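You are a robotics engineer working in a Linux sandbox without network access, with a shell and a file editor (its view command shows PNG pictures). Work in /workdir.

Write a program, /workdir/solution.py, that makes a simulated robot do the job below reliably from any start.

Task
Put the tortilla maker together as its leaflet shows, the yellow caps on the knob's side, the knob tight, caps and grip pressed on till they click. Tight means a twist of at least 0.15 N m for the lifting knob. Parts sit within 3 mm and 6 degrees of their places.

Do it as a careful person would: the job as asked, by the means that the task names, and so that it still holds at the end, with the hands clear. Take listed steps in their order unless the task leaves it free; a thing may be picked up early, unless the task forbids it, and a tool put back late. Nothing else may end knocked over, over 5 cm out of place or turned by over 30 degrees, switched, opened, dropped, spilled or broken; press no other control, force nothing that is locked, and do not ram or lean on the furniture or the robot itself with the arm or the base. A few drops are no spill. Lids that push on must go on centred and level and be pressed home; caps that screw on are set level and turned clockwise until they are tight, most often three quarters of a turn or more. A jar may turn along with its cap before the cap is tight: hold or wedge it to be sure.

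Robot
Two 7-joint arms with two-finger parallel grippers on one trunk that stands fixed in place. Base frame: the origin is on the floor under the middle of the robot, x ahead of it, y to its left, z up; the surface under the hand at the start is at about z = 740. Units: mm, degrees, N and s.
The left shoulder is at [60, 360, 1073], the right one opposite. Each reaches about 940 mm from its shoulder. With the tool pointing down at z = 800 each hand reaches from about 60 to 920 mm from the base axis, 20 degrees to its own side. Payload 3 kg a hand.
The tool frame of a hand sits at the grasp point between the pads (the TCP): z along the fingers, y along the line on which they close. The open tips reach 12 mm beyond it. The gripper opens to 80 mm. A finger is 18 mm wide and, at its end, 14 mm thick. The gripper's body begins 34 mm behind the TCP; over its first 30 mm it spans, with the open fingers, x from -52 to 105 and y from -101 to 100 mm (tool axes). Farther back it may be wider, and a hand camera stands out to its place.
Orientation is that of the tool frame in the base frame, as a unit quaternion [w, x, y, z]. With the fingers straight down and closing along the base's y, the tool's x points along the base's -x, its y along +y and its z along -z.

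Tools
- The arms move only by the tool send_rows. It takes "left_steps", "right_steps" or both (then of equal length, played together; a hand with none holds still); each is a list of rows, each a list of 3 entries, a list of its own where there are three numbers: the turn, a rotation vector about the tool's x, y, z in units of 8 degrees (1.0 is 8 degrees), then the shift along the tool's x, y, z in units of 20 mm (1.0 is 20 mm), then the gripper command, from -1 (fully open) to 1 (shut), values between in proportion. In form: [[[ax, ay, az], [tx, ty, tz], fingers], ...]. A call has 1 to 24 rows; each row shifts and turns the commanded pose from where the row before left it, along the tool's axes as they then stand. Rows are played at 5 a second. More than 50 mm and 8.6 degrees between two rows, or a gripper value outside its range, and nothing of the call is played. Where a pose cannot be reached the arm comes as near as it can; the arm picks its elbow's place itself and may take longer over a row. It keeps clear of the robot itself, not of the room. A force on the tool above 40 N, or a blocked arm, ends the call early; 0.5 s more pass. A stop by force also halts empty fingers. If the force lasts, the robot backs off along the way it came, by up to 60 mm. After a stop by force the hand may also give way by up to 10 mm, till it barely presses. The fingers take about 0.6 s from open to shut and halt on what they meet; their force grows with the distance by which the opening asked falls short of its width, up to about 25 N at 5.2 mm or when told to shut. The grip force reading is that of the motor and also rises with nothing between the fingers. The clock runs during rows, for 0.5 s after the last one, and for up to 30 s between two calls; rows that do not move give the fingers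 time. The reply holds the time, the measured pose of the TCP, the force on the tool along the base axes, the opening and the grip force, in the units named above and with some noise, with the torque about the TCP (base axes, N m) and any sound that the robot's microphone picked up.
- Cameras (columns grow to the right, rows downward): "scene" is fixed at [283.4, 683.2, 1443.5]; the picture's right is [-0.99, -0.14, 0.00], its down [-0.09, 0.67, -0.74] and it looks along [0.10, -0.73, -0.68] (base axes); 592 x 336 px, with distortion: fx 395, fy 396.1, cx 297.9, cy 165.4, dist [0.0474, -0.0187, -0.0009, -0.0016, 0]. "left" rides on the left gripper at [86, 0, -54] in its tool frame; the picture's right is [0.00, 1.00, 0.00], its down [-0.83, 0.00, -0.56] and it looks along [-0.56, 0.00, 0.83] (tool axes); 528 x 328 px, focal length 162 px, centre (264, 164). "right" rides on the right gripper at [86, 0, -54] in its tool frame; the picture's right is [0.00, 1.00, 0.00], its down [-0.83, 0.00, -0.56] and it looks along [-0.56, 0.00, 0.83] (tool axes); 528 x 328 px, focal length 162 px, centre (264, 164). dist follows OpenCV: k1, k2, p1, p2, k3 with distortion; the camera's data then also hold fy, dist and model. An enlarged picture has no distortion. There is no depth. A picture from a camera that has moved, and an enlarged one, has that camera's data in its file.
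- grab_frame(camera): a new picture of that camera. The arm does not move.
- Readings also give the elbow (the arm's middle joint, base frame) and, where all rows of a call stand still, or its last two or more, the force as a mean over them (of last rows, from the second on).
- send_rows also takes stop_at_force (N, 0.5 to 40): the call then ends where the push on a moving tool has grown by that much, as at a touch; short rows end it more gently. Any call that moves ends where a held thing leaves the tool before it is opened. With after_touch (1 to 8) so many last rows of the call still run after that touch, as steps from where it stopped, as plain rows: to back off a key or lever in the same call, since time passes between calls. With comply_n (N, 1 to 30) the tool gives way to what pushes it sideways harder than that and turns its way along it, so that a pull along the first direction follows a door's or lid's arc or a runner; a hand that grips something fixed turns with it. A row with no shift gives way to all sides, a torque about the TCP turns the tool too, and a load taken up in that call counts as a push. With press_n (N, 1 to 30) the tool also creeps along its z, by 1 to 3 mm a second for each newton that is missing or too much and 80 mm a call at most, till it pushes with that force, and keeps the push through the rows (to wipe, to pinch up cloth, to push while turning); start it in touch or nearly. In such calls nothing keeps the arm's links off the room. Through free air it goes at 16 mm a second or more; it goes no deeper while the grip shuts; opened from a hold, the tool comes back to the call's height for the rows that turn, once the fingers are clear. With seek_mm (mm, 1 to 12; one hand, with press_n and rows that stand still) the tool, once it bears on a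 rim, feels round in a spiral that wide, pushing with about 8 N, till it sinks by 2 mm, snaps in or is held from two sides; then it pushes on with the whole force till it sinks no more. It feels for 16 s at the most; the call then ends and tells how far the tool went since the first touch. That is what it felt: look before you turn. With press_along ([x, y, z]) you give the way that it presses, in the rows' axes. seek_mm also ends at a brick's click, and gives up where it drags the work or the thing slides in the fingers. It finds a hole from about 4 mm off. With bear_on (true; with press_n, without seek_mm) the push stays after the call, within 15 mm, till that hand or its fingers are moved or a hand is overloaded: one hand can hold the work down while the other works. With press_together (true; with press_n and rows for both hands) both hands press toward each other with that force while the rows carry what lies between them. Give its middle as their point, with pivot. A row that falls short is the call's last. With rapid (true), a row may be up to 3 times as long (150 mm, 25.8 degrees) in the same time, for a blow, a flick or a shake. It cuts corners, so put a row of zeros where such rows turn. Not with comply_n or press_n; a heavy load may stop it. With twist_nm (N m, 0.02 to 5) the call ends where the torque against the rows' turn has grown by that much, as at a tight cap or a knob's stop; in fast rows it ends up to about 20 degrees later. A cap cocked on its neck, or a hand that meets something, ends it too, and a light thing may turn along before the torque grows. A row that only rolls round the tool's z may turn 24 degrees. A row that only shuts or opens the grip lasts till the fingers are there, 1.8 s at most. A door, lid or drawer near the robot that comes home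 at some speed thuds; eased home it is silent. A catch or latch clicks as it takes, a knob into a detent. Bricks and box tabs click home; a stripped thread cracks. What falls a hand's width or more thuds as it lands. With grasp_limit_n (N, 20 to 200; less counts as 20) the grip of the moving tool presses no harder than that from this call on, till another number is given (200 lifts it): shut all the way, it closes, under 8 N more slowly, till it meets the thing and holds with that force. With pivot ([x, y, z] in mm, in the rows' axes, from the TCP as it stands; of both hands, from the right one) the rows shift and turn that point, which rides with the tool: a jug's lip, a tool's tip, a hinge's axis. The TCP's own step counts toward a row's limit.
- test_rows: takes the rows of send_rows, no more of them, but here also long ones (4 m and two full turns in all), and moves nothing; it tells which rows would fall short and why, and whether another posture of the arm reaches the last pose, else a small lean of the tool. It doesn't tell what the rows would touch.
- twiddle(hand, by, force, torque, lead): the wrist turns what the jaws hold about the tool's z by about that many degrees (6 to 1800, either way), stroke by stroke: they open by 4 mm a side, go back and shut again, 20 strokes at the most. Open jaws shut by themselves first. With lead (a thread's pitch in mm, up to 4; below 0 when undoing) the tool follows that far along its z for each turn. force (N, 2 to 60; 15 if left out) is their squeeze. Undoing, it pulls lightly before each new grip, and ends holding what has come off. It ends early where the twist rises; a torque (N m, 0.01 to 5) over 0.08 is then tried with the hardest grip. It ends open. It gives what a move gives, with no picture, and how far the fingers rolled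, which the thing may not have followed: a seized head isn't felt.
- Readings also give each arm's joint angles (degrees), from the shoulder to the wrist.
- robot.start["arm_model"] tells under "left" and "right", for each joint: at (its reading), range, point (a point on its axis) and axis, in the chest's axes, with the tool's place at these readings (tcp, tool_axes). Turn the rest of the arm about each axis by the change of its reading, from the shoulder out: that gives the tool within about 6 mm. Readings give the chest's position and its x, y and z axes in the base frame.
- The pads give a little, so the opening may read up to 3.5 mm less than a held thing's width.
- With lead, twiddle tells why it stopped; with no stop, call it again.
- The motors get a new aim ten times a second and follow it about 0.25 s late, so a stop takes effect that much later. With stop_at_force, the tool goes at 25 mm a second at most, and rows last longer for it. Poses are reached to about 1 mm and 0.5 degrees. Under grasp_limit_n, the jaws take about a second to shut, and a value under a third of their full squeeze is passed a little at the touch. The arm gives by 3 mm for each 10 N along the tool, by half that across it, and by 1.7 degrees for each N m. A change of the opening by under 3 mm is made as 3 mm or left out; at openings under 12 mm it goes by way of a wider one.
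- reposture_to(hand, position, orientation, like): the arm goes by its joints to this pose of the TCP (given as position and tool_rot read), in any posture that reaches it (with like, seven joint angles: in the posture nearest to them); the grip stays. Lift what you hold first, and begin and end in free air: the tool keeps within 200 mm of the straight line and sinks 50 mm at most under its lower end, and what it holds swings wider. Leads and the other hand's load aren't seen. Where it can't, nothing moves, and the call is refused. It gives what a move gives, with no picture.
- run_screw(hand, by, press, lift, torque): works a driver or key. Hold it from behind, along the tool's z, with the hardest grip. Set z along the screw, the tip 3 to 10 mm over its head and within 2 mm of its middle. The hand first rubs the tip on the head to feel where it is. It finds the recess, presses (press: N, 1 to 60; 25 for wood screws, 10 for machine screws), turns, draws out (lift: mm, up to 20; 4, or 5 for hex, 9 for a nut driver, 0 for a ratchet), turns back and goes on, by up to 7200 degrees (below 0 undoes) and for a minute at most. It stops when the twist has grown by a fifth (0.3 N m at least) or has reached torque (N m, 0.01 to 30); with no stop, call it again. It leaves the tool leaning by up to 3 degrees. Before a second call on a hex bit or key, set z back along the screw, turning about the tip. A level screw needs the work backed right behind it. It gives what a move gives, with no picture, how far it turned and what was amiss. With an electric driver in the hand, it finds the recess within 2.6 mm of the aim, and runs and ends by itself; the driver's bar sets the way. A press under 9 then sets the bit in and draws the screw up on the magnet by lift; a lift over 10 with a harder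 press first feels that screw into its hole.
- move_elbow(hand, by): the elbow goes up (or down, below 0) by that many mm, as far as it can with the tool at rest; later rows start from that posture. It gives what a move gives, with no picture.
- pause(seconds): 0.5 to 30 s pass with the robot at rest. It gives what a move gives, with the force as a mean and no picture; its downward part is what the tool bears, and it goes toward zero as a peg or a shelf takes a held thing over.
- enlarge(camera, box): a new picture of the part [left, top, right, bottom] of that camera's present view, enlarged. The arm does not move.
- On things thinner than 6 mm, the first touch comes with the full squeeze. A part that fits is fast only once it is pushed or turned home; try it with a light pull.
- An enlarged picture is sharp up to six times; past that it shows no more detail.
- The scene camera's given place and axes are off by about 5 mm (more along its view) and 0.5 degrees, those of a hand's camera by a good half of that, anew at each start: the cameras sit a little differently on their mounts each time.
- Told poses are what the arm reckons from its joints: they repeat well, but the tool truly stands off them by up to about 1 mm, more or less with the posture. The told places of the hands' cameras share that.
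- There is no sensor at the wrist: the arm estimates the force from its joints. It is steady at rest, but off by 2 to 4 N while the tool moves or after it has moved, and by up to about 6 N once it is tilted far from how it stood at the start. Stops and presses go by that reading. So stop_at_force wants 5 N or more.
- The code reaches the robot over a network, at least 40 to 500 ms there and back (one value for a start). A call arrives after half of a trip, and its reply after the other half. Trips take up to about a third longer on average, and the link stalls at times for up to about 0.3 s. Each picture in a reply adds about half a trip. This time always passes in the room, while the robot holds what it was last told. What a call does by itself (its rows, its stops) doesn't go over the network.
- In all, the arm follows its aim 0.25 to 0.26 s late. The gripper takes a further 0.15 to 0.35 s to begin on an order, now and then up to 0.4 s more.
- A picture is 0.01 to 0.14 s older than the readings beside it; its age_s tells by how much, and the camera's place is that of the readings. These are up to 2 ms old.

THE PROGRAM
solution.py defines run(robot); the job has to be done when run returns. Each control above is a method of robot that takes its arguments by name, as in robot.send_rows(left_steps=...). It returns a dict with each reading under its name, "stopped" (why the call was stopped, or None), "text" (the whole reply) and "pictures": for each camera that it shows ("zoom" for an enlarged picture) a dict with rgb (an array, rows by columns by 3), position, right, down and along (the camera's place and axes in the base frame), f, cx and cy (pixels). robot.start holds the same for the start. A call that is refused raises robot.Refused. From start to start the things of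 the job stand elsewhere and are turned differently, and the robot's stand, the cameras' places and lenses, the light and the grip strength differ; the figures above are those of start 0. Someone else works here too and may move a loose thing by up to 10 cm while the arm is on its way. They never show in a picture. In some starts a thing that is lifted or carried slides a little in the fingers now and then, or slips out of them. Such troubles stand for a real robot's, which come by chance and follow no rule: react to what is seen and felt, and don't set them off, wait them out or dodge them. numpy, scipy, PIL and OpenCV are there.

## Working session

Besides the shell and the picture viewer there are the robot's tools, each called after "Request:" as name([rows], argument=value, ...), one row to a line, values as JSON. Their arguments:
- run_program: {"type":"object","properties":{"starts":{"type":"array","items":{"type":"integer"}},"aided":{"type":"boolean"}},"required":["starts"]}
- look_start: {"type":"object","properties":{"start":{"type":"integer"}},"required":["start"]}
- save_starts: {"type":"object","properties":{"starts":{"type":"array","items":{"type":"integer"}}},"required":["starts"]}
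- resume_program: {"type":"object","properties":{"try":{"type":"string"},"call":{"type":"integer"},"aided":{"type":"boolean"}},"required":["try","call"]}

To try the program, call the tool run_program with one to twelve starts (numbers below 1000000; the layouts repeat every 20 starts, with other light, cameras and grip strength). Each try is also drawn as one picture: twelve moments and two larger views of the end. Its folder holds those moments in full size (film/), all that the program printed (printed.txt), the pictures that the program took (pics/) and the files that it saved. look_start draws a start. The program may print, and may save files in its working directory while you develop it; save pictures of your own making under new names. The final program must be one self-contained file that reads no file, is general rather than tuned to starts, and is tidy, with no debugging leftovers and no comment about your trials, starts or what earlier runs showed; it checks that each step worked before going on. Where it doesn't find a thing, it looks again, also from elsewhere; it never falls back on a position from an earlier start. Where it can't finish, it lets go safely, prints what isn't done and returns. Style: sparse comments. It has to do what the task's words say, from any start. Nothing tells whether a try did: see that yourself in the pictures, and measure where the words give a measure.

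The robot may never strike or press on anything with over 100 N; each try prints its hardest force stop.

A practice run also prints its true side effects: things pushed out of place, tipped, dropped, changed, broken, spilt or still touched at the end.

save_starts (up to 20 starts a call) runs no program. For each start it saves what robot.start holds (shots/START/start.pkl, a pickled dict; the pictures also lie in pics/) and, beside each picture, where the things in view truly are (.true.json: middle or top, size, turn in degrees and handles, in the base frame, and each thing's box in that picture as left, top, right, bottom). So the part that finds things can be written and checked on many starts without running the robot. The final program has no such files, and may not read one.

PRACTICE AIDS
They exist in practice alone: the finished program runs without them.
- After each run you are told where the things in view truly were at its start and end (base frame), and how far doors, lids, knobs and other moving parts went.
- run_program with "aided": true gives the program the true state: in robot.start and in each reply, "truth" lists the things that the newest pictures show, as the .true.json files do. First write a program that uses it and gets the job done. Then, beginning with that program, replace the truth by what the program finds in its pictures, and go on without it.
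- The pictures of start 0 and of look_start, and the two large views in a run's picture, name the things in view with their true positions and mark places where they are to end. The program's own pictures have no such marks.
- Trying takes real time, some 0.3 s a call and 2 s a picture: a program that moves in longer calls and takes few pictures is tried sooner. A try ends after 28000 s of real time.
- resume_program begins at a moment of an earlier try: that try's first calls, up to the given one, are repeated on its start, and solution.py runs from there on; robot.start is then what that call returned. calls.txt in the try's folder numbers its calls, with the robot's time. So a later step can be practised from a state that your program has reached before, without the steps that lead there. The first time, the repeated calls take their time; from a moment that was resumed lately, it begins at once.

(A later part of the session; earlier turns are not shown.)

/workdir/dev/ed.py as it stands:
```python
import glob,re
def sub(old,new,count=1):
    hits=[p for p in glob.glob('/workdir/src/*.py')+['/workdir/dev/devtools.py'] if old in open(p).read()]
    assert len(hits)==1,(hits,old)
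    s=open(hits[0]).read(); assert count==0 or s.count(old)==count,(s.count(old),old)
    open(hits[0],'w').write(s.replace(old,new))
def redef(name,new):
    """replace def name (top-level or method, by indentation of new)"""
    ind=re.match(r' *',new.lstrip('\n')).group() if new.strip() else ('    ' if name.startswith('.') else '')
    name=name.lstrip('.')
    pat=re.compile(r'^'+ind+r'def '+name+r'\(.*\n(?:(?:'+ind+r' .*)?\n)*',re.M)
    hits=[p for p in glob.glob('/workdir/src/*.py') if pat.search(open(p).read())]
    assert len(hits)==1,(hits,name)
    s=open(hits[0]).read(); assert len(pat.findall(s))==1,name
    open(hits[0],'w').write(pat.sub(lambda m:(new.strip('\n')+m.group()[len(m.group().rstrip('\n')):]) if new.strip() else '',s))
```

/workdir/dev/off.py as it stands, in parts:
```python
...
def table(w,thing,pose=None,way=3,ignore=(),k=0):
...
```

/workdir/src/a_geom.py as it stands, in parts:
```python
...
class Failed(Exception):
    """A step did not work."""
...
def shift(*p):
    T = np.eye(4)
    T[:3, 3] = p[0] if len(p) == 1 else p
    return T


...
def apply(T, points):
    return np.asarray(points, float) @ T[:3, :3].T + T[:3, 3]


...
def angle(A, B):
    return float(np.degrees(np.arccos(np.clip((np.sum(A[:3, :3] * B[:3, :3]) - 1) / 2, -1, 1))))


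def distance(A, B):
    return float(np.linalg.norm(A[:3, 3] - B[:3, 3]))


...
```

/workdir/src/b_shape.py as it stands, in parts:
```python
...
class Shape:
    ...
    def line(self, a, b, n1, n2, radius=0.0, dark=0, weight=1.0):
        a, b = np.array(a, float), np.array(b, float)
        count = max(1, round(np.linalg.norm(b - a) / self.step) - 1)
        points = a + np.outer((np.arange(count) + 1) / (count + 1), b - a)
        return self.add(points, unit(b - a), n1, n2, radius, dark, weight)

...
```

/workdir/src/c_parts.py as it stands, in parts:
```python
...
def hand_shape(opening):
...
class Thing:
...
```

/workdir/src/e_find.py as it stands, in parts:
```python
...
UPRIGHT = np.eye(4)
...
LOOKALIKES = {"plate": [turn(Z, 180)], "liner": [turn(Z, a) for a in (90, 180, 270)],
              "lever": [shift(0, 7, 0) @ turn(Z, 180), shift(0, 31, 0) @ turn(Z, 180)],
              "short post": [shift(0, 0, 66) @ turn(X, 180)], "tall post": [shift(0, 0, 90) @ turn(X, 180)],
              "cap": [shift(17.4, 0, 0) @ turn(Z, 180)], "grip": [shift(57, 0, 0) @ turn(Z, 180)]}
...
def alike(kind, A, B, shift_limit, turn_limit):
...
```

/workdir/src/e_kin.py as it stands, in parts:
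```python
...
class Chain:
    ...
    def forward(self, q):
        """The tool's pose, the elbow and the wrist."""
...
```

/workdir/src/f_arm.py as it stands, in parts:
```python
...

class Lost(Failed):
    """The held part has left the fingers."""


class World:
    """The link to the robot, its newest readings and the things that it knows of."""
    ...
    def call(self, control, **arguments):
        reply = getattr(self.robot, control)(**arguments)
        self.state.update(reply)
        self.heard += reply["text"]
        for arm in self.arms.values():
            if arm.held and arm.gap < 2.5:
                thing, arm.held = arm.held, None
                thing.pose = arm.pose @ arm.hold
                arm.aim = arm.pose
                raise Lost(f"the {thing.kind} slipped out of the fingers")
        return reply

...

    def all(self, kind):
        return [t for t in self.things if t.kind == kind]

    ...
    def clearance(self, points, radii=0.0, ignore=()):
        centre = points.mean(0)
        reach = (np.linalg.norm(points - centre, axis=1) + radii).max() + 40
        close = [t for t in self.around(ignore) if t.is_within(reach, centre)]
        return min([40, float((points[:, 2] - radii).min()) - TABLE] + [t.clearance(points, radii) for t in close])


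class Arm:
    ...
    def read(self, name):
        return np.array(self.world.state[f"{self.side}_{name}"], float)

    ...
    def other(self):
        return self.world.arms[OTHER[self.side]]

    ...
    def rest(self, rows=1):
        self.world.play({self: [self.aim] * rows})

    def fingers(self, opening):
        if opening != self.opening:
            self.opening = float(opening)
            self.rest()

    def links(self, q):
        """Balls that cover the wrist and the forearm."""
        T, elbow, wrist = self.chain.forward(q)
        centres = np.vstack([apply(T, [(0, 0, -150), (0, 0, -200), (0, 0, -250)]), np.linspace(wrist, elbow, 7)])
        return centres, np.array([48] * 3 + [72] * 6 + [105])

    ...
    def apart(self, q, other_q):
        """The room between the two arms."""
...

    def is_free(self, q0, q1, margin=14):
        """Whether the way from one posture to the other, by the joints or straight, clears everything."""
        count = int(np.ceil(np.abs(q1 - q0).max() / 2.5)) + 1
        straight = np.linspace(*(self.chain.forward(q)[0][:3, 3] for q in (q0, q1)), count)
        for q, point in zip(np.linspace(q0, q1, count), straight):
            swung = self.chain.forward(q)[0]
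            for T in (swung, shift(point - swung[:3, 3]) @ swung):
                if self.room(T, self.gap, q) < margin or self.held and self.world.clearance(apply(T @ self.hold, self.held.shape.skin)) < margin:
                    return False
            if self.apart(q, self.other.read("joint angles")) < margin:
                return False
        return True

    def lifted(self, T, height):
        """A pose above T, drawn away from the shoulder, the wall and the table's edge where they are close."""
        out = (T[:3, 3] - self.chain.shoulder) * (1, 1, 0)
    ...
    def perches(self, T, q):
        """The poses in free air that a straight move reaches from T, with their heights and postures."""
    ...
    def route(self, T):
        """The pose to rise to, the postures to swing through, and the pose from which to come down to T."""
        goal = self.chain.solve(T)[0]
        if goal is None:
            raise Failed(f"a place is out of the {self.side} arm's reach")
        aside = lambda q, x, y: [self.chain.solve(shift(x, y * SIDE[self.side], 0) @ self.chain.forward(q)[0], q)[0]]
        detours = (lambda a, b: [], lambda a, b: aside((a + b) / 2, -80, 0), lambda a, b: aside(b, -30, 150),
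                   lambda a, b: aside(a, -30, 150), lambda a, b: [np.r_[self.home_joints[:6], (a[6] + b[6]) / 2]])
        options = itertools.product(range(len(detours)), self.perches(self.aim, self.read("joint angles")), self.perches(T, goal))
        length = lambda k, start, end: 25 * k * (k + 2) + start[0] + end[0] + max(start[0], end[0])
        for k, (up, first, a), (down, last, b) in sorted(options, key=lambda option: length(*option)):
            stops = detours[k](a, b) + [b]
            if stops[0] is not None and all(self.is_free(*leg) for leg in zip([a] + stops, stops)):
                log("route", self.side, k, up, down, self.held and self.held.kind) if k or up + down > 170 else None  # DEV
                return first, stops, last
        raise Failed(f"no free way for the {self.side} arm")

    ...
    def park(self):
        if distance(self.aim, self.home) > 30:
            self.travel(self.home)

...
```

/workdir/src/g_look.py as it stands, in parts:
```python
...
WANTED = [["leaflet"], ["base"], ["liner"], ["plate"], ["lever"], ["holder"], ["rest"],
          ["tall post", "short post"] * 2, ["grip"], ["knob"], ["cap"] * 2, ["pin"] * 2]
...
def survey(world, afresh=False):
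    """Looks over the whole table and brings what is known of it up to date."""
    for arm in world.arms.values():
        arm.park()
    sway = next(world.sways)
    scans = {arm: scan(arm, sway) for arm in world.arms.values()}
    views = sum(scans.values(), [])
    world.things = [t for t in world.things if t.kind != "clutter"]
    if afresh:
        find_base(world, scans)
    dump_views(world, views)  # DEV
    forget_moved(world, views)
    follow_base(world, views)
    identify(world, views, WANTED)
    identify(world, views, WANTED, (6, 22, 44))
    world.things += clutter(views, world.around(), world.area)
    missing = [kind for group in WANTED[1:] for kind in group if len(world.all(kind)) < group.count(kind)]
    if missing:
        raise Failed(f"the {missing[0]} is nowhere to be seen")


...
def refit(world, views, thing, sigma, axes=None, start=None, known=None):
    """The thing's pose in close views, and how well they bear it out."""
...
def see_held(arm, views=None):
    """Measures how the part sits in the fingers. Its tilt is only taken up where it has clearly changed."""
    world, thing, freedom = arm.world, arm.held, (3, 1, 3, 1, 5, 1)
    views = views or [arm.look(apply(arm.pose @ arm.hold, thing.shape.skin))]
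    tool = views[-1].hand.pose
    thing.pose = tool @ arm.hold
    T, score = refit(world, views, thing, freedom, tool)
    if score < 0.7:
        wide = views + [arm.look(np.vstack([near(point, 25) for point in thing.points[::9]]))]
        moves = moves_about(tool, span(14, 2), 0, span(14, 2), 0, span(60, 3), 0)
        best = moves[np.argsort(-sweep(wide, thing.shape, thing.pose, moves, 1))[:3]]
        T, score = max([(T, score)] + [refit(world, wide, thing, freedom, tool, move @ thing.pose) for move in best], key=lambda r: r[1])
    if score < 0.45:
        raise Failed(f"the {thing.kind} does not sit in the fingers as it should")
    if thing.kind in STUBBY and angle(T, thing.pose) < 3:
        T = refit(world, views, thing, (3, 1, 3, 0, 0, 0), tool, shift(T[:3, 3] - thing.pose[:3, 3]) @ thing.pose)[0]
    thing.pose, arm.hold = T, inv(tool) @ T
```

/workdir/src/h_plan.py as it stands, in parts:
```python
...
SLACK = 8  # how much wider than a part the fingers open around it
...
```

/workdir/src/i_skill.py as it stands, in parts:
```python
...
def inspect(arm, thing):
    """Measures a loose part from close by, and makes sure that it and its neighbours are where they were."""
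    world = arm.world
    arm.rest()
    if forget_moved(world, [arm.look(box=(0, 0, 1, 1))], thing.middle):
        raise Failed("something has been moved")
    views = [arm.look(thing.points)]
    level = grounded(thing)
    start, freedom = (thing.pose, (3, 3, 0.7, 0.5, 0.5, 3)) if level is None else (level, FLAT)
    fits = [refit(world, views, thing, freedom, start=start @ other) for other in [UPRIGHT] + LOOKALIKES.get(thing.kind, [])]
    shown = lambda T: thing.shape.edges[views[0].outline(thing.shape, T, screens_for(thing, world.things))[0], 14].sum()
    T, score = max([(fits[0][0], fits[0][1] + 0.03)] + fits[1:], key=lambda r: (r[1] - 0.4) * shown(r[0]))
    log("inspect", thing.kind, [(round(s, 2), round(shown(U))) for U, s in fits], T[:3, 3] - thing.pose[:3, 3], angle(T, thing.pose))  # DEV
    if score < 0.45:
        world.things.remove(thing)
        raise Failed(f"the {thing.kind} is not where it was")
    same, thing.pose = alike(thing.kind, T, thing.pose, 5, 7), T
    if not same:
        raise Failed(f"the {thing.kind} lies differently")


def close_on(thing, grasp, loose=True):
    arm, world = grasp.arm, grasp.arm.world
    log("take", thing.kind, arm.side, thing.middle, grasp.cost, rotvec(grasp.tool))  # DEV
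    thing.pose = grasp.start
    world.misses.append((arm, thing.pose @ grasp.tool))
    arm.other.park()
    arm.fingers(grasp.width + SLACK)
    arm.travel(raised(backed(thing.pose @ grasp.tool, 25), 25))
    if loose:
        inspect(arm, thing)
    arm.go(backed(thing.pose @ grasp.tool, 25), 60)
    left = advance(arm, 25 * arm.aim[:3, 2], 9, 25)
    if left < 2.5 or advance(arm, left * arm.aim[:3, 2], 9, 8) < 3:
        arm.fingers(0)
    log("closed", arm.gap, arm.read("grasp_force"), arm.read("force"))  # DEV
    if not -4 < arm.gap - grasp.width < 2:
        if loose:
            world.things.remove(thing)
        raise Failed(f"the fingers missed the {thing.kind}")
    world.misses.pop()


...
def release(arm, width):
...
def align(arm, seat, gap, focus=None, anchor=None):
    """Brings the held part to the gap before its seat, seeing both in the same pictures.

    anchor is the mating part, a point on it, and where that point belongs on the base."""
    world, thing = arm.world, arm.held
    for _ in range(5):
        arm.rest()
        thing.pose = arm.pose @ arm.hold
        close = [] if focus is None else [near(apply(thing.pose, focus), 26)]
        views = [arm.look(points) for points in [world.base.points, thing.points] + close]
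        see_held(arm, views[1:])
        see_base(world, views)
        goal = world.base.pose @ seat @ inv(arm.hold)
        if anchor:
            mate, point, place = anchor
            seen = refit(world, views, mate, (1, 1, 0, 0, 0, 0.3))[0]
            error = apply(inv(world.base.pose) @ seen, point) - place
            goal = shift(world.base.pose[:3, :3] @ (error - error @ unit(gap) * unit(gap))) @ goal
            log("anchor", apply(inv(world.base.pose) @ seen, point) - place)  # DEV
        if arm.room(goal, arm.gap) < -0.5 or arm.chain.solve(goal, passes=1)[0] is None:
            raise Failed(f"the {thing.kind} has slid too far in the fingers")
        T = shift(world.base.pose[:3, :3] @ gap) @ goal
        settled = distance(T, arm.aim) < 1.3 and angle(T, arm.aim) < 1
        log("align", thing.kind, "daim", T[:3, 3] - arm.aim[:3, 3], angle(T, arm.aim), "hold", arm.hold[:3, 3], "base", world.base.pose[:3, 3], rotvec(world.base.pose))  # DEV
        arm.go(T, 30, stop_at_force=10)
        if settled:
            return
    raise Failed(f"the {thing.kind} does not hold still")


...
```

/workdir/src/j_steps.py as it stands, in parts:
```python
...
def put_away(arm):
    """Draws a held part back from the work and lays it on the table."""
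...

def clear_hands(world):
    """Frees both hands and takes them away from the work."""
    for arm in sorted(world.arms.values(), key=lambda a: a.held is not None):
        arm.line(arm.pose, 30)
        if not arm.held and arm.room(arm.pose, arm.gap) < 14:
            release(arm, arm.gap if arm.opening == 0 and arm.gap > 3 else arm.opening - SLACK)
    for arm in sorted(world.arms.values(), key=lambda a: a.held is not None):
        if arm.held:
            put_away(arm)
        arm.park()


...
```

```bash
cd /workdir && for d in runs/036_*; do echo "== $d"; grep -E "FAILED|\] gone|rake" $d/log.txt | sed -E 's/ r[0-9]+\]/]/; s/FAILED (Failed|Lost)//' | cut -c1-90 | tr '\n' ';' | cut -c1-1100; echo; done
```

```text
== runs/036_start43
[390 532s] ('the knob slipped out of the fingers') ;[445 579s] gone ['knob'];[472 642s] gone ['knob'];[472 642s] ('something has been moved') ;[525 684s] rake knob [397.21  33.62 768.35] [45.  0.  0.] 0.41 40.00 left 1.04;[530 702s] ('no way to bring the knob to its place') ;

== runs/036_start50
[819 964s] ('the grip does not hold still') ;[898 1067s] ('the grip slipped out of the fingers') ;[953 1111s] gone ['grip'];[953 1111s] rake grip [596.14 -69.64 765.5 ] [ 0. 30.  0.] 0.81 30.75 left 2.04;[957 1125s] ('no way to bring the grip to its place') ;[1010 1165s] rake grip [591.8  -56.67 765.5 ] [21.21 21.21  0.  ] 13.62 36.15 right 1.29;[1015 1180s] ('no way to bring the grip to its place') ;

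== runs/036_start51
[111 137s] ('the liner slipped out of the fingers') ;[171 185s] ('the liner lies differently') ;[228 235s] ('the liner lies differently') ;[285 285s] ('the liner lies differently') ;[342 332s] ('the liner is not where it was') ;

== runs/036_start53
[516 790s] gone ['lever'];[516 790s] ('something has been moved') ;

== runs/036_start54
[259 332s] ('the plate is not where it was') ;[325 392s] ('the plate slipped out of the fingers') ;[380 433s] gone ['plate'];

== runs/036_start55
[847 1032s] ('no free way for the left arm') ;

== runs/036_start56
[135 177s] ('the short post slipped out of the fingers') ;[195 235s] ('the short post is not where it was') ;[332 417s] ('the short post slipped out of the fingers') ;[388 464s] gone ['short post'];[441 568s] ('the short post slipped out of the fingers') ;[501 624s] ('the short post is not where it was') ;[797 976s] gone ['knob'];[797 976s] ('something has been moved') ;[1257 1527s] ('the cap slipped out of the fingers') ;[1312 1573s] gone ['cap'];

== runs/036_start57
[187 218s] ('the fingers missed the short post') ;[661 787s] gone ['lever'];[661 787s] ('something has been moved') ;[949 1154s] ('no free way for the right arm') ;[951 1156s] ('no free way for the right arm') ;[953 1158s] ('no free way for the right arm') ;[955 1160s] ('no free way for the right arm') ;[957 1162s] ('no free way for the right arm') ;

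== runs/036_start58
[104 149s] ('the liner is not where it was') ;[906 1134s] ('the pin does not go through') ;[973 1212s] gone ['pin'];

== runs/036_start59
[106 125s] ('the liner lies differently') ;[165 167s] ('the liner lies differently') ;[349 360s] ('the tall post slipped out of the fingers') ;[409 405s] ('the tall post lies differently') ;[493 470s] ('no way to bring the tall post to its place') ;[867 886s] gone ['lever'];[867 886s] ('something has been moved') ;
```

```bash
cd /workdir && grep -E "feed|align pin|anchor|true_up" runs/036_start58/log.txt | awk -F'[][ ]' '$2>780 && $2<990' | cut -c1-150 | head -70
```

```text
[782 1014s r1731] feed -13.39 3 head [-12.72   0.79   0.93] F [-2.54 -0.52  5.6 ] False base [ 0.05 -0.09  0.  ] 0.04
[784 1016s r1737] feed -4.89 3 head [-11.18   0.01   1.41] F [-3.75 -0.64  2.  ] True base [0.06 0.37 0.  ] 0.01
[786 1018s r1743] feed -13.68 4 head [-12.68  -0.36   1.24] F [-2.14 -0.45  4.4 ] False base [ 0.03 -0.23 -0.  ] 0.04
[788 1020s r1750] feed -5.18 4 head [-10.82  -1.27   2.  ] F [-3.82 -1.54  4.2 ] True base [0.12 0.25 0.  ] 0.01
[790 1022s r1755] feed -13.32 5 head [-12.2    0.07   1.15] F [-2.21 -2.95  7.4 ] False base [-0.47 -0.1   0.  ] 0.01
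[792 1024s r1763] feed -4.82 5 head [-10.85   0.     1.63] F [-3.7  -2.75  2.7 ] True base [ 0.06 -0.03  0.  ] 0.04
[794 1026s r1768] feed -13.35 6 head [-13.08   0.4    1.24] F [-1.88 -2.47  4.5 ] False base [ 0.33 -0.25  0.  ] 0.00
[796 1028s r1775] feed -4.85 6 head [-11.37  -0.06   1.72] F [-3.73 -1.74  4.2 ] True base [ 0.1   0.23 -0.  ] 0.02
[798 1029s r1781] feed -13.87 7 head [-13.52  -0.36   0.34] F [-3.11  0.02  6.7 ] False base [-0.3 -0.   0. ] 0.05
[800 1032s r1789] feed -5.37 7 head [-11.27  -0.51   1.42] F [-2.38 -1.04  4.8 ] True base [-0.04 -0.11  0.  ] 0.04
[802 1033s r1794] feed -13.77 8 head [-13.44   0.05   1.02] F [-1.   -1.33  4.1 ] False base [ 0.3  -0.02  0.  ] 0.02
[804 1035s r1801] feed -5.27 8 head [-12.54   0.33   1.23] F [-4.42 -0.19  4.5 ] True base [ 0.11 -0.14  0.  ] 0.03
[806 1037s r1807] feed -15.04 9 head [-14.54   0.27   0.37] F [-3.26  0.73  6.3 ] False base [0.08 0.07 0.  ] 0.00
[808 1039s r1813] feed -6.54 9 head [-13.18   0.1    0.57] F [-3.95  0.78  4.6 ] True base [-0.09 -0.23 -0.  ] 0.02
[810 1041s r1818] feed -15.68 10 head [-15.43  -0.61  -0.85] F [-2.82  1.2   4.5 ] False base [-0.29  0.1   0.  ] 0.01
[812 1043s r1826] feed -7.18 10 head [-14.28  -0.76  -0.46] F [-4.94  0.95  4.3 ] True base [0.08 0.37 0.  ] 0.01
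[814 1045s r1831] feed -16.78 11 head [-16.36   1.89  -1.23] F [-2.48  0.38  2.5 ] False base [ 0.24 -0.11  0.  ] 0.02
[816 1047s r1837] feed -8.28 11 head [-12.68   1.47   1.05] F [-3.03  1.12  3.1 ] True base [-0.02 -0.36  0.  ] 0.02
[818 1048s r1842] feed -15.18 12 head [-15.08  -0.61  -0.67] F [-1.7   1.43  6.6 ] False base [-0.21  0.34  0.  ] 0.07
[820 1051s r1849] feed -6.68 12 head [-13.89  -0.36  -0.28] F [-2.42  1.27  3.5 ] True base [ 0.13 -0.12 -0.  ] 0.04
[822 1052s r1854] feed -16.39 13 head [-16.18  -0.21  -0.73] F [-0.44  0.83  3.6 ] False base [0.26 0.1  0.  ] 0.00
[824 1055s r1860] feed -7.89 13 head [-13.23  -0.4    0.24] F [-2.96  0.61  3.  ] True base [-0.14 -0.21  0.  ] 0.03
[826 1056s r1865] feed -15.73 14 head [-15.17   1.21  -0.53] F [-1.9  -1.37  5.3 ] False base [-0.18 -0.07  0.  ] 0.05
[828 1058s r1871] feed -7.23 14 head [-14.02   1.27  -0.66] F [-2.72 -1.61  4.1 ] True base [ 0.29  0.15 -0.  ] 0.03
[830 1060s r1876] feed -16.52 15 head [-15.56  -0.24  -0.83] F [-2.19 -1.15  4.1 ] False base [-0.31 -0.17  0.  ] 0.03
[832 1062s r1882] feed -8.02 15 head [-14.45  -1.09  -0.02] F [-4.36 -0.69  4.4 ] True base [0.33 0.08 0.  ] 0.02
[834 1064s r1887] feed -16.95 16 head [-15.48   0.9   -0.93] F [-3.14 -0.48  2.2 ] False base [-0.51  0.15  0.  ] 0.02
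[836 1066s r1894] feed -8.45 16 head [-11.08   0.58   1.15] F [-5.9   0.22  5.1 ] False base [0.31 0.09 0.  ] 0.04
[838 1068s r1899] feed -5.08 0 head [-9.06  0.41  2.05] F [-8.68  0.63  6.9 ] False base [-0.03  0.04  0.  ] 0.02
[840 1070s r1905] feed -11.56 1 head [-11.78   0.7    1.64] F [-2.66 -0.71  6.9 ] False base [ 0.24 -0.02 -0.  ] 0.03
[842 1072s r1912] feed -3.06 1 head [-11.12   0.76   1.85] F [-2.65 -0.61  5.4 ] True base [ 0.04 -0.01  0.  ] 0.03
[844 1073s r1917] feed -13.62 2 head [-12.7    1.1    1.04] F [-1.51 -0.09  5.8 ] False base [-0.22 -0.17 -0.  ] 0.04
[846 1076s r1924] feed -5.12 2 head [-11.51   0.9    1.82] F [-2.85 -0.6   1.6 ] True base [ 0.11 -0.09  0.  ] 0.01
[848 1077s r1929] feed -14.01 3 head [-12.73   1.57   1.67] F [-1.8  -1.27  3.7 ] False base [-0.08 -0.07  0.  ] 0.01
[850 1079s r1936] feed -5.51 3 head [-11.68   0.92   2.47] F [-2.47 -0.92  4.3 ] True base [0.32 0.17 0.  ] 0.02
[852 1081s r1940] feed -14.18 4 head [-13.33   0.37   0.83] F [-3.45  0.75  5.3 ] False base [-0.38 -0.17  0.  ] 0.02
[854 1083s r1948] feed -5.68 4 head [-11.94   0.03   1.3 ] F [-4.69  0.34  4.2 ] True base [ 0.11 -0.07  0.  ] 0.01
[856 1085s r1952] feed -14.44 5 head [-14.17   0.78   0.37] F [-1.7  -1.28  4.6 ] False base [0.05 0.34 0.  ] 0.01
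[858 1087s r1959] feed -5.94 5 head [-12.     0.8    1.17] F [-3.92 -1.52  4.6 ] True base [-0.28 -0.25  0.  ] 0.03
[860 1089s r1964] feed -14.50 6 head [-13.87   1.12   0.67] F [-2.03 -0.36  6.4 ] False base [ 0.31  0.18 -0.  ] 0.05
[862 1091s r1971] feed -6.00 6 head [-12.39   1.32   1.07] F [-3.81 -1.43  4.3 ] True base [-0.17 -0.08  0.  ] 0.01
[864 1092s r1975] feed -14.89 7 head [-14.1    0.02   0.23] F [-3.42 -0.15  6.5 ] False base [0.15 0.13 0.  ] 0.01
[866 1095s r1982] feed -6.39 7 head [-12.91   0.52   0.21] F [-5.29 -1.12  4.9 ] True base [ 0.06 -0.16  0.  ] 0.01
[868 1096s r1986] feed -15.41 8 head [-14.77   1.15   0.37] F [-2.76 -2.11  4.2 ] False base [-0.05 -0.02  0.  ] 0.01
[870 1098s r1992] feed -6.91 8 head [-13.11   0.68   0.77] F [-4.71 -1.36  3.7 ] True base [-0.07  0.24 -0.  ] 0.04
[872 1100s r1997] feed -15.61 9 head [-14.63   1.57   0.17] F [-2.82 -1.6   4.6 ] False base [ 0.14 -0.47  0.  ] 0.06
[874 1102s r2004] feed -7.11 9 head [-12.42   0.6    0.77] F [-2.6  -1.31  4.7 ] True base [-0.16  0.31  0.  ] 0.04
[876 1104s r2009] feed -14.92 10 head [-13.83   0.83   0.24] F [-2.09 -1.15  3.4 ] False base [-0.05  0.02 -0.  ] 0.01
[878 1106s r2015] feed -6.42 10 head [-12.95   0.61   0.74] F [-3.66 -0.64  4.4 ] True base [0.21 0.04 0.  ] 0.02
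[880 1108s r2019] feed -15.45 11 head [-14.35   2.17   0.13] F [-1.14 -1.92  2.8 ] False base [-0.21 -0.28  0.  ] 0.01
[882 1110s r2026] feed -6.95 11 head [-12.2    1.66   1.33] F [-1.79 -1.17  4.2 ] True base [0.16 0.36 0.  ] 0.06
[884 1112s r2031] feed -14.70 12 head [-13.72   0.51   0.88] F [-3.28  0.44  6.5 ] False base [ 0.12  0.18 -0.  ] 0.02
[886 1114s r2037] feed -6.20 12 head [-12.17   0.33   0.93] F [-3.62 -0.14  5.3 ] True base [-0.07 -0.42  0.  ] 0.04
[888 1116s r2042] feed -14.67 13 head [-14.09   0.44   0.67] F [-2.22  1.17  4.5 ] False base [0.02 0.13 0.  ] 0.07
[890 1118s r2049] feed -6.17 13 head [-11.99   0.2    1.27] F [-3.76 -0.63  3.1 ] True base [-0.    0.13  0.  ] 0.04
[892 1120s r2054] feed -14.49 14 head [-14.54   2.13  -0.03] F [-3.21 -1.37  3.9 ] False base [ 0.18 -0.06 -0.  ] 0.01
[894 1122s r2060] feed -5.99 14 head [-12.55   1.99   0.23] F [-4.68 -0.86  3.4 ] True base [-0.5  -0.18  0.  ] 0.04
[896 1124s r2065] feed -15.05 15 head [-15.06   0.35  -0.03] F [-2.18  0.36  4.4 ] False base [ 0.27  0.09 -0.  ] 0.00
[898 1126s r2071] feed -6.55 15 head [-12.11  -0.17   0.83] F [-3.86 -0.62  1.5 ] True base [-0.06 -0.09  0.  ] 0.02
[900 1128s r2075] feed -14.61 16 head [-14.     1.72   0.77] F [-2.67 -0.91  3.7 ] False base [-0.1  0.2  0. ] 0.02
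[902 1130s r2081] feed -6.11 16 head [-12.15   1.66   1.29] F [-3.43  1.05  4.3 ] True base [ 0.12 -0.19  0.  ] 0.03
[904 1131s r2085] feed -14.65 17 head [-13.72   1.12   0.46] F [-2.85  0.81  5.4 ] False base [-0.13  0.15  0.  ] 0.03
[906 1134s r2092] feed -6.15 17 head [-12.29   0.95   0.73] F [-3.42 -1.56  4.7 ] True base [ 0.17 -0.03 -0.  ] 0.05
[977 1242s r2218] true_up lever 0.96 [3.27 0.18 0.  ] [3.63 0.18 0.  ]
```

```bash
cd /workdir && grep -E "feed|align pin|anchor|true_up|check|take|advance" runs/036_start58/log.txt | awk -F'[][ ]' '($2>700 && $2<780) || ($2>905 && $2<1070)' | sed -E 's/ r[0-9]+\]/]/' | cut -c1-125 | head -70; grep -A14 "^#90[6-9] \|^#91[0-4] " runs/036_start58/raw.txt | grep -E "^#|stopped|Stopped" | cut -c1-100
```

```text
[705 940s] anchor [ 0.14 -0.02  0.  ]
[705 940s] align pin daim [ 0.42  0.7  -0.34] 0.48 hold [ 5.87 -0.06  4.18] base [627.41 -55.71 739.12] [ 0.    0.   92.17]
[708 943s] feed -87.00 0 head [-87.16  -0.34  -0.33] F [-1.02 -0.56  1.8 ] False base [0.27 0.12 0.  ] 0.04
[710 945s] feed -81.16 0 head [-82.32  -0.04  -0.13] F [-1.74 -0.94  1.  ] False base [0.18 0.11 0.  ] 0.01
[712 947s] feed -76.32 0 head [-79.21  -0.4   -0.54] F [-7.1   0.16  1.6 ] False base [-0.11  0.06  0.  ] 0.06
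[714 949s] feed -73.21 0 head [-77.91   0.76  -1.04] F [-7.14 -0.94  2.3 ] False base [ 1.29 -0.76  0.  ] 0.43
[716 951s] feed -80.41 1 head [-80.73   1.18  -0.42] F [-1.11 -0.25  0.9 ] False base [ 0.6  -0.43 -0.  ] 0.32
[718 953s] feed -71.91 1 head [-79.68   0.24  -0.35] F [-2.06 -1.2   1.2 ] True base [ 0.8  -0.32  0.  ] 0.10
[720 955s] feed -82.18 2 head [-81.59   0.45  -0.66] F [-0.14 -0.79  1.1 ] False base [ 0.4 -0.2  0. ] 0.20
[722 957s] feed -73.68 2 head [-79.52  -0.15  -0.06] F [-3.98 -1.39  0.9 ] True base [ 0.09 -0.1   0.  ] 0.05
[724 958s] feed -82.02 3 head [-80.63   1.     0.16] F [-1.31 -1.93  0.3 ] False base [-0.02  0.29  0.  ] 0.02
[726 961s] feed -73.52 3 head [-79.62   1.91   0.24] F [-2.4  -1.77  0.4 ] True base [ 1.18 -0.93  0.  ] 0.43
[728 962s] feed -82.12 4 head [-81.18  -0.13  -0.96] F [-0.49  0.13  1.1 ] False base [ 0.07  0.33 -0.  ] 0.11
[730 965s] feed -73.62 4 head [-78.9   -0.24  -1.07] F [-2.95 -0.73  0.9 ] True base [-0.47 -0.02  0.  ] 0.09
[732 966s] feed -81.40 5 head [-81.16  -0.14   1.04] F [-1.27 -1.23  0.3 ] False base [ 0.34 -0.18  0.  ] 0.09
[734 968s] feed -72.90 5 head [-79.71   0.6    0.85] F [-2.22 -1.97  1.3 ] True base [ 1.01 -0.89 -0.  ] 0.41
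[736 970s] feed -82.21 6 head [-80.78   1.12  -0.75] F [ 0.92 -1.26  0.8 ] False base [-0.15  0.41  0.  ] 0.14
[738 972s] feed -73.71 6 head [-78.81   0.84  -0.76] F [-2.71 -1.63  1.3 ] True base [ 0.11 -0.06  0.  ] 0.00
[740 974s] feed -81.31 7 head [-80.66   0.06   0.36] F [-1.54 -0.6   0.7 ] False base [ 0.07 -0.07  0.  ] 0.16
[742 976s] feed -72.81 7 head [-78.2   -0.78  -0.34] F [-2.22 -0.25  0.6 ] True base [0.31 0.2  0.  ] 0.04
[744 978s] feed -80.70 8 head [-80.29   0.64   1.05] F [-0.58 -1.26  1.3 ] False base [ 0.27 -0.22  0.  ] 0.06
[746 980s] feed -72.20 8 head [-71.67   0.2    1.33] F [-1.39 -1.31  2.4 ] False base [-0.21  0.26  0.  ] 0.02
[748 982s] feed -65.67 0 head [-66.62  -0.1    1.23] F [-4.51 -0.    0.8 ] False base [ 0.05  0.01 -0.  ] 0.04
[750 984s] feed -60.62 0 head [-64.04   0.53  -0.26] F [-6.55 -0.47  0.5 ] False base [ 0.9 -0.6  0. ] 0.32
[752 986s] feed -66.54 1 head [-66.33   0.87  -0.56] F [-1.99 -1.16  0.8 ] False base [ 0.21 -0.03  0.  ] 0.04
[754 988s] feed -58.04 1 head [-57.79   0.25   0.52] F [-1.48 -2.5   3.1 ] False base [-0.65  0.1  -0.  ] 0.06
[756 990s] feed -51.79 0 head [-52.57   0.39   0.22] F [-1.34 -1.91  3.5 ] False base [ 0.5   0.17 -0.  ] 0.11
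[758 991s] feed -46.57 0 head [-46.4    0.37   0.32] F [-4.51 -1.38  4.9 ] False base [-0.06 -0.05  0.  ] 0.03
[760 993s] feed -40.40 0 head [-40.84   0.22   0.52] F [-3.43 -0.26  4.4 ] False base [0.25 0.   0.  ] 0.05
[762 995s] feed -34.84 0 head [-33.97   0.53   0.23] F [-2.17 -0.95  2.8 ] False base [-0.54  0.03  0.  ] 0.02
[764 997s] feed -27.97 0 head [-28.12   0.8   -0.46] F [-3.68  0.36  3.7 ] False base [ 0.06 -0.17 -0.  ] 0.01
[766 999s] feed -22.12 0 head [-22.88   0.13  -0.16] F [-4.34 -1.9   3.4 ] False base [-0.06  0.19  0.  ] 0.02
[768 1001s] feed -16.88 0 head [-17.88   0.14  -0.27] F [-4.65 -0.58  3.7 ] False base [-0.   -0.37 -0.  ] 0.00
[770 1002s] feed -11.88 0 head [-13.2   -0.41   0.02] F [-5.74 -0.4   3.6 ] False base [0.12 0.34 0.  ] 0.05
[772 1005s] feed -7.20 0 head [-11.1   -0.48   1.29] F [-4.42 -0.19  2.7 ] True base [ 0.12 -0.17  0.  ] 0.03
[774 1006s] feed -13.60 1 head [-12.97  -0.11   0.68] F [-2.84  0.9   6.  ] False base [-0.15  0.1   0.  ] 0.07
[776 1009s] feed -5.10 1 head [-11.59  -0.33   1.35] F [-3.7   0.16  2.6 ] True base [-0.18  0.04 -0.  ] 0.00
[778 1010s] feed -14.09 2 head [-13.23  -0.16   1.05] F [-1.75 -0.68  4.7 ] False base [ 0.23 -0.27  0.  ] 0.01
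[906 1134s] feed -6.15 17 head [-12.29   0.95   0.73] F [-3.42 -1.56  4.7 ] True base [ 0.17 -0.03 -0.  ] 0.05
[919 1158s] advance [-0.  -0.  -7.5] moved [ 0.1  0.4 -3.4] left 4.10 [-1.2  0.   1.5] True
[977 1242s] true_up lever 0.96 [3.27 0.18 0.  ] [3.63 0.18 0.  ]
[977 1242s] take lever right [613.32 -49.62 819.12] 6.38 [-127.28  127.28    0.  ]
[981 1254s] advance [ -0.  -0. -25.] moved [ -0.4   0.2 -25.2] left -0.20 [ 1.7 -1.6  1.7] False
[994 1268s] true_up lever 0.89 [-0.54  0.16  0.  ] [-0.06  0.16  0.  ]
[994 1268s] take pin right [685.93 183.82 744.72] 6.52 [  0. 170.   0.]
[1001 1278s] advance [  1.35   2.34 -24.85] moved [  1.5   2.4 -24.9] left -0.06 [ 1.  -1.3  3.4] False
[1012 1291s] anchor [ 0.11 -0.01  0.  ]
[1012 1291s] align pin daim [-0.36  5.58  1.4 ] 0.76 hold [ 4.79 -0.04  8.64] base [628.93 -52.15 739.12] [ 0.    0.   94.16]
[1017 1294s] anchor [-0.48  0.02  0.  ]
[1017 1294s] align pin daim [-0.2   1.84 -1.31] 2.80 hold [6.54 0.01 6.73] base [628.84 -52.   739.12] [ 0.    0.   94.17]
[1022 1297s] anchor [-0.21 -0.02  0.  ]
[1022 1297s] align pin daim [-0.24 -0.51 -0.07] 0.58 hold [6.57 0.02 6.61] base [628.95 -52.15 739.12] [ 0.  0. 94.]
[1025 1301s] feed -87.00 0 head [-88.04   0.4   -0.3 ] F [ 0.22 -1.22  1.5 ] False base [0.5  0.11 0.  ] 0.11
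[1027 1303s] feed -82.04 0 head [-81.57  -0.     0.4 ] F [-1.65 -1.99  2.7 ] False base [-0.18  0.07  0.  ] 0.01
[1029 1305s] feed -75.57 0 head [-75.77   0.48  -0.1 ] F [-0.97 -3.74  2.3 ] False base [ 0.35  0.01 -0.  ] 0.02
[1031 1307s] feed -69.77 0 head [-70.34   0.54   0.2 ] F [-1.29 -1.21  3.2 ] False base [0.2  0.11 0.  ] 0.06
[1033 1309s] feed -64.34 0 head [-68.76  -0.19   0.29] F [-2.22  1.17  4.3 ] True base [-0.42 -0.05  0.  ] 0.01
[1035 1310s] feed -71.26 1 head [-70.9    0.39  -0.51] F [ 0.58 -1.65  3.4 ] False base [ 0.59  0.13 -0.  ] 0.03
[1037 1313s] feed -62.76 1 head [-69.89   0.17   0.11] F [-0.57 -0.86  0.2 ] True base [ 0.33 -0.07  0.  ] 0.17
[1039 1314s] feed -72.39 2 head [-72.15   0.13  -0.49] F [ 0.64 -0.85  0.8 ] False base [ 0.33 -0.14 -0.  ] 0.02
[1041 1316s] feed -63.89 2 head [-70.15   0.02   0.41] F [-0.46 -2.07  2.3 ] True base [0.1  0.03 0.  ] 0.05
[1043 1318s] feed -72.65 3 head [-71.52   0.69  -0.93] F [ 0.6  -1.35  1.4 ] False base [-0.22  0.01 -0.  ] 0.04
[1045 1320s] feed -64.15 3 head [-69.87   0.73  -0.33] F [-2.22 -0.13  1.  ] True base [-0.06 -0.13  0.  ] 0.03
[1047 1322s] feed -72.37 4 head [-71.5    0.07  -0.53] F [-0.75 -0.64  2.3 ] False base [-0.41  0.08  0.  ] 0.12
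[1049 1324s] feed -63.87 4 head [-63.58  -0.09  -0.93] F [ 0.13 -0.91  2.3 ] False base [0.49 0.12 0.  ] 0.08
[1051 1326s] feed -57.58 0 head [-58.1   -0.01  -1.23] F [-1.2  -0.01  1.7 ] False base [0.44 0.03 0.  ] 0.06
[1053 1328s] feed -52.10 0 head [-51.57   0.11  -1.24] F [-1.17 -0.81  2.  ] False base [-0.07 -0.03  0.  ] 0.00
[1055 1330s] feed -45.57 0 head [-45.35   0.33  -0.93] F [-1.8  -1.26  1.  ] False base [-0.42 -0.12  0.  ] 0.09
[1057 1332s] feed -39.35 0 head [-38.78  -0.33  -1.14] F [-0.96 -0.73  1.3 ] False base [-0.07  0.15  0.  ] 0.00
[1059 1334s] feed -32.78 0 head [-31.94  -0.12  -0.69] F [-1.89 -1.06  1.5 ] False base [-0.38  0.04  0.  ] 0.08
#906 enlarge {'camera': 'right', 'box': [223, 100, 528, 290]}
#907 send_rows {}
#908 send_rows {}
#909 send_rows {'stop_at_force': 7}
#910 send_rows {'stop_at_force': 7}
#911 send_rows {}
#912 send_rows {}
#913 reposture_to {'hand': 'right', 'position': [656.0826460238358, 138.83053954044692, 828.03480080
#914 send_rows {}
```

```bash
cd /workdir && f(){ grep -v -E "\] found|^  |^$" runs/$1/log.txt | awk -F'[][ ]' -v a=$2 -v b=$3 '($2>=a && $2<=b)' | sed -E 's/ r[0-9]+\]/]/' | cut -c1-150; }; f 036_start50 775 835; echo; f 036_start57 176 250
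```

```text
[776 916s] CHECKPOINT 16
[776 916s] take grip right [ 487.33 -389.67  758.5 ] 7.62 [  0. 180.   0.]
[781 929s] inspect grip [(0.96, 145), (0.85, 137)] [-0.16 -0.34  0.  ] 0.37
[783 933s] advance [ -0.  -0. -25.] moved [ -0.6   0.3 -25.7] left -0.70 [ 0.4 -0.7  1. ] False
[784 934s] closed 25.20 32.6 [-0.8 -0.5  1.8]
[790 942s] route left 2 0 50 None
[794 951s] advance [12.97 -0.82 -0.  ] moved [12.7 -1.3  0. ] left 0.24 [-1.1  1.   2.4] False
[798 952s] anchor [1.01 0.4  0.  ]
[798 952s] align grip daim [-7.5  -0.7  -0.01] 1.74 hold [31.97  0.02  8.59] base [ 530.15 -169.85  739.31] [ -0.    -0.   -93.64]
[803 955s] anchor [1.08 1.36 0.  ]
[803 955s] align grip daim [-0.26 -0.39 -0.01] 1.70 hold [31.98  0.02  8.58] base [ 529.88 -170.32  739.31] [ -0.    -0.   -93.52]
[808 957s] anchor [1.04 1.38 0.  ]
[808 957s] align grip daim [-0.2   0.3  -0.02] 1.75 hold [32.05  0.01  8.57] base [ 529.62 -169.89  739.31] [ -0.   -0.  -93.5]
[813 960s] anchor [1.06 1.29 0.  ]
[813 960s] align grip daim [ 0.16 -0.78 -0.04] 1.08 hold [32.02  0.08  8.56] base [ 529.83 -170.4   739.31] [ -0.   -0.  -93.5]
[818 962s] anchor [0.94 1.26 0.  ]
[818 962s] align grip daim [ 0.18  0.14 -0.03] 1.62 hold [31.98  0.02  8.57] base [ 530.06 -170.1   739.31] [ -0.    -0.   -93.54]
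[819 964s] FAILED Failed('the grip does not hold still') 
[819 964s] CHECKPOINT f819
[823 968s] route left 3 0 0 None
[832 985s] advance [-0.  -0.  -7.5] moved [ 0.2  0.4 -6.9] left 0.60 [ 0.9 -0.2  3. ] False

[178 202s] check short post 0.95 [-0.02  0.22 -0.47] [0.28 0.25 0.06]
[178 202s] CHECKPOINT 3
[178 202s] CHECKPOINT 4
[178 202s] take short post right [205.88 259.71 772.5 ] 3.11 [-180.    0.    0.]
[180 206s] REFUSED reposture_to it found no way there; nothing moved
[184 212s]    weak fit fit_0184_031_short 0.36
[184 212s] inspect short post [(0.92, 152), (0.36, 166)] [-0.88  0.65  0.  ] 0.44
[185 214s]   > send_rows right hand out of reach, approached as far as the arm can: row 3 (row 3: the arm would meet the robot's body; short by 3.0 mm
[186 214s]   > send_rows right hand out of reach, approached as far as the arm can: row 1 (row 1: the arm would meet the robot's body; short by 5.0 mm
[186 214s] advance [  0.   0. -25.] moved [0.  0.  0.2] left 25.20 [-0.5 -0.3  0.6] False
[187 218s] advance [  0.    0.  -25.2] moved [0. 0. 0.] left 25.20 [-0.5 -0.3  0.7] False
[187 218s] closed 38.00 0.0 [-0.5 -0.3  0.7]
[187 218s] FAILED Failed('the fingers missed the short post') 
[187 218s] CHECKPOINT f187
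[240 260s] follow_base 0.91 0.25 0.10
[240 260s] take short post right [205.6  259.69 772.5 ] 3.52 [127.28 127.28  -0.  ]
[242 267s] REFUSED reposture_to it found no way there; nothing moved
[247 276s]    weak fit fit_0247_033_short 0.44
[247 276s] inspect short post [(0.92, 117), (0.44, 141)] [-0.3   0.67  0.  ] 0.55
[249 279s] advance [ -0.   0. -25.] moved [ -0.2   0.1 -24.9] left 0.10 [-1.2 -0.2  1.4] False
[250 280s] closed 20.10 38.0 [-0.4 -0.4  1.7]
```

```bash
cd /workdir && cat > /tmp/e.py <<'E'
from ed import *
sub('''                arm.aim = arm.pose
                raise Lost(f"the {thing.kind} slipped out of the fingers")''','''                arm.aim = arm.pose
                self.forget(thing)
                raise Failed(f"the {thing.kind} slipped out of the fingers")''')
sub('''class Lost(Failed):
    """The held part has left the fingers."""


''','')
sub('''    def all(self, kind):''','''    def forget(self, thing):
        """Leaves the thing as a mere obstacle, to be sought anew in the next survey."""
        self.things[self.things.index(thing)] = Thing("clutter", thing.pose, thing.shape)

    def all(self, kind):''')
redef('room','''
    def room(self, T):
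        """How far the hand at T stays from everything on the table."""
        return self.world.clearance(apply(T, hand_shape(round(self.gap)).skin))

    def link_room(self, q):
        """How far the arm stays from the things and from the other arm."""
        return np.array([self.world.clearance(*self.links(q)), self.apart(q, self.other.read("joint angles"))])
''')
redef('is_free','''
    def is_free(self, q0, q1, margin=14):
        """Whether the way between two postures, by the joints or straight, is clear. The links need no more room than they have now."""
        count = int(np.ceil(np.abs(q1 - q0).max() / 2.5)) + 1
        straight = np.linspace(*(self.chain.forward(q)[0][:3, 3] for q in (q0, q1)), count)
        needed = np.minimum(self.link_room(self.read("joint angles")) - 5, margin)
        for q, point in zip(np.linspace(q0, q1, count), straight):
            swung = self.chain.forward(q)[0]
            for T in (swung, shift(point - swung[:3, 3]) @ swung):
                if self.room(T) < margin or self.held and self.world.clearance(apply(T @ self.hold, self.held.shape.skin)) < margin:
                    return False
            if (self.link_room(q) < needed).any():
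                return False
        return True
''')
sub('''        options = itertools.product(range(len(detours)), self.perches(self.aim, self.read("joint angles")), self.perches(T, goal))
''','''        starts = self.perches(self.aim, self.read("joint angles"))
        if not starts:
            return self.lifted(self.aim, 40), None, None
        options = itertools.product(range(len(detours)), starts, self.perches(T, goal))
''')
sub('arm.room(goal, arm.gap)','arm.room(goal)')
sub('arm.room(arm.pose, arm.gap)','arm.room(arm.pose)')
sub('''    fits = [refit(world, views, thing, freedom, start=start @ other) for other in [UPRIGHT] + LOOKALIKES.get(thing.kind, [])]''',
'''    others = [] if thing.kind in ("liner", "plate") else LOOKALIKES.get(thing.kind, [])
    fits = [refit(world, views, thing, freedom, start=start @ other) for other in [UPRIGHT] + others]''')
sub('''    if score < 0.45:
        world.things.remove(thing)
        raise Failed(f"the {thing.kind} is not where it was")
    same, thing.pose = alike(thing.kind, T, thing.pose, 5, 7), T
    if not same:
        raise Failed(f"the {thing.kind} lies differently")''','''    same, thing.pose = alike(thing.kind, T, thing.pose, 5, 7), T
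    if score < (0.45 if same else 0.75):
        world.forget(thing)
    if score < 0.45 or not same:
        raise Failed(f"the {thing.kind} does not lie as it did")''')
sub('''        if loose:
            world.things.remove(thing)''','''        if loose:
            world.forget(thing)''')
sub('''        world.things.remove(thing)
    raise Failed(f"no way to bring the {task.kind} to its place")''','''        world.forget(thing)
    raise Failed(f"no way to bring the {task.kind} to its place" if options else f"the {task.kind} is nowhere to be seen")''')
sub('''    missing = [kind for group in WANTED[1:] for kind in group if len(world.all(kind)) < group.count(kind)]
    if missing:
        raise Failed(f"the {missing[0]} is nowhere to be seen")
''','')
sub('''    for _ in range(5):
        arm.rest()
        thing.pose = arm.pose @ arm.hold''','''    for limit in (1, 1, 1, 1.5, 2):
        arm.rest()
        thing.pose = arm.pose @ arm.hold''')
sub('settled = distance(T, arm.aim) < 1.3 and angle(T, arm.aim) < 1','settled = distance(T, arm.aim) < 1.3 * limit and angle(T, arm.aim) < limit ** 2')
redef('clear_hands','''
def retire(arm):
    if arm.held:
        put_away(arm)
    arm.park()


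def clear_hands(world):
    """Frees both hands and takes them away from the work."""
    first, second = sorted(world.arms.values(), key=lambda a: a.held is not None)
    for arm in (first, second):
        arm.line(arm.pose, 30)
        if not arm.held and arm.room(arm.pose) < 14:
            release(arm, arm.gap if arm.opening == 0 and arm.gap > 3 else arm.opening - SLACK)
    try:
        retire(first)
    finally:
        retire(second)
''')
E
PYTHONPATH=dev python3 /tmp/e.py && grep -n "Lost\|\.room(" src/* dev/devtools.py; cat dev/devtools.py | head -120; head -30 src/a_geom.py
```

```text
src/f_arm.py:181:                if self.room(T) < margin or self.held and self.world.clearance(apply(T @ self.hold, self.held.shape.skin)) < margin:
src/i_skill.py:97:        if arm.room(goal) < -0.5 or arm.chain.solve(goal, passes=1)[0] is None:
src/j_steps.py:409:        if not arm.held and arm.room(arm.pose) < 14:
import pickle, os, time, traceback, re
np.set_printoptions(precision=2,suppress=True,linewidth=250)
class Spy:
    def __init__(self, robot):
        global SPY; SPY=self
        self._r=robot; self.start=robot.start; self.Refused=robot.Refused; self.truths=[robot.start.get('truth')]; self.n=0; self.last=robot.start; self.t0=time.time(); self.clock=0
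    def __getattr__(self,name):
        f=getattr(self._r,name)
        def g(**k):
            self.n+=1
            try: r=f(**k)
            except self.Refused as e:
                log('REFUSED',name,str(e)[:200]); raise
            self.last=r; self.clock=r.get('clock',self.clock)
            if r.get('pictures'): self.truths.append(r.get('truth'))
            elif brief(r): log('  >',name,brief(r))
            with open('raw.txt','a') as o: o.write(f"#{self.n} {name} { {a:b for a,b in k.items() if 'steps' not in a} }\n{r['text']}\n")
            return r
        return g
def brief(r):
    return ' | '.join(l for l in r['text'].split('\n') if l and not re.match(r'(left_|right_|chest|clock|.* joints allow|stops so far)',l))[:300].replace('the commanded pose','')[:130]
def log(*a):
    with open('log.txt','a') as o: o.write(f'[{SPY.n} {SPY.clock:.0f}s r{time.time()-SPY.t0:.0f}] '+' '.join(f'{x:.2f}' if isinstance(x,float) else str(x) for x in a)+'\n')
def draw(v,items,screens=(),k=1):
    im=cv2.resize(v.rgb[:,:,::-1],None,fx=k,fy=k).copy()
    for shape,T in items:
        t=v.trace(shape,T,0.9,screens)
        if not t: continue
        uv=(v.project(apply(T,t['points']))+0.5)*k-0.5
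        ok=(np.abs(t['offset'])<np.maximum(0.6/t['size'],1))&(t['sure']>0.3)
        for p,o in zip(uv,ok): cv2.circle(im,tuple(int(round(a*16)) for a in p),16,(0,255,0) if o else (255,0,255),-1,cv2.LINE_AA,4)
    return im[::-1,::-1].copy()
def pack(views):
    return [dict(png=cv2.imencode('.png',v.rgb)[1],f=v.f,c=v.centre+.5,pose=v.pose,tool=v.hand.pose,gap=round(2*abs(v.hand.shape.pieces[0][:,1]).min()),tint=v.tint) for v in views]
def pack_things(things):
    return [(t.kind,t.pose,t.seated,None if t.shape is SHAPES.get(t.kind) else t.shape.__dict__) for t in things]
def unpack_things(items):
    out=[]
    for k,p,s,d in items:
        sh=None
        if d: sh=Shape(); sh.__dict__.update(d); sh.size=np.linalg.norm(sh.hi-sh.lo); sh.is_large=True
        t=Thing(k,frame(p[:3,3],p[:3,:3].T),sh); t.seated=s; out.append(t)
    return out
def dump_views(world,views):
    pickle.dump(dict(views=pack(views),things=pack_things(world.things),area=world.area),open(f'views_{SPY.n}.pkl','wb'))
NSHOW=[0]
def show(world,views,thing,T,score,screens):
    NSHOW[0]+=1
    ims=[draw(v,[(thing.shape,T)],screens) for v in views[-3:]]
    im=np.hstack(ims); cv2.putText(im,f'{SPY.n} {thing.kind} {score:.2f}',(3,320),0,.5,(255,255,0),1)
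    name=f'fit_{SPY.n:04d}_{NSHOW[0]:03d}_{thing.kind[:5]}'
    cv2.imwrite(name+'.jpg',im)
    if score<0.65: log('   weak fit',name,score)
def checkpoint(world,name):
    log('CHECKPOINT',name)
    pickle.dump(dict(things=pack_things(world.things),area=world.area,n=SPY.n,heights=world.heights,arms={h:dict(mount=a.mount,told_mount=a.told_mount,tint=a.tint,opening=a.opening,aim=a.aim) for h,a in world.arms.items()},
        state={k:v for k,v in world.state.items() if k not in ('pictures','truth')},held={h:(world.things.index(a.held),a.hold,a.entry) for h,a in world.arms.items() if a.held in world.things},
        start={k:v for k,v in SPY.start.items()}),open(f'cp_{name}.pkl','wb'))
def find_cp(robot):
    """the newest checkpoint whose stored readings match this start"""
    import glob
    if robot.start.get('clock',0)<1: return None
    key=np.r_[robot.start['left_position'],robot.start['right_position']]
    best=None
    for run,k in WANT:
        f=f'/workdir/runs/{run}/cp_{k}.pkl'
        d=pickle.load(open(f,'rb'))
        e=np.abs(np.r_[d['arms']['left']['aim'][:3,3],d['arms']['right']['aim'][:3,3]]-key).max()
        if best is None or e<best[0]: best=(e,run,k)
    return best[1:]
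class Halt(Exception): pass
SKIP=False
def failed(world,e,attempt):
    log('FAILED',repr(e)[:150],'\n  '+traceback.format_exc().replace('\n','\n  ')); print(SPY.n,str(e)[:60])
    checkpoint(world,f'f{SPY.n}')
    if STOP and not any(k in str(e) for k in ('moved','slipped','differently')): raise Halt()
def dev_robot(robot):
    global CP
    robot=Spy(robot); r=find_cp(robot); CP=None
    if r:
        d=pickle.load(open(f'/workdir/runs/{r[0]}/cp_{r[1]}.pkl','rb')); CP=(r,d)
        robot.start={**d['start'],**{k:v for k,v in robot.start.items() if k not in ('pictures','arm_model')}}; robot.n=d['n']
    return robot
def dev_restore(w):
    if not CP: return list(STEPS)
    r,d=CP; w.things=unpack_things(d['things']); w.area=d['area']; w.heights=d.get('heights',[739.2])
    for h,a in w.arms.items(): a.__dict__.update(d['arms'][h]); a.aim=frame(a.aim[:3,3],a.aim[:3,:3].T)
    return list(STEPS[r[1]:])
"""Assembles the tortilla maker with two arms, guided by the hand cameras and by touch."""
import dataclasses
import functools
import itertools

import cv2
import numpy as np
from scipy.spatial.transform import Rotation

TABLE = 740.0
X, Y, Z = np.eye(3)
HANDS = ("left", "right")
SIDE = {"left": 1, "right": -1}
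OTHER = {"left": "right", "right": "left"}


class Failed(Exception):
    """A step did not work."""


# ---------------------------------------------------------------- poses

def shift(*p):
    T = np.eye(4)
    T[:3, 3] = p[0] if len(p) == 1 else p
    return T


def turn(axis, degrees):
    T = np.eye(4)
```

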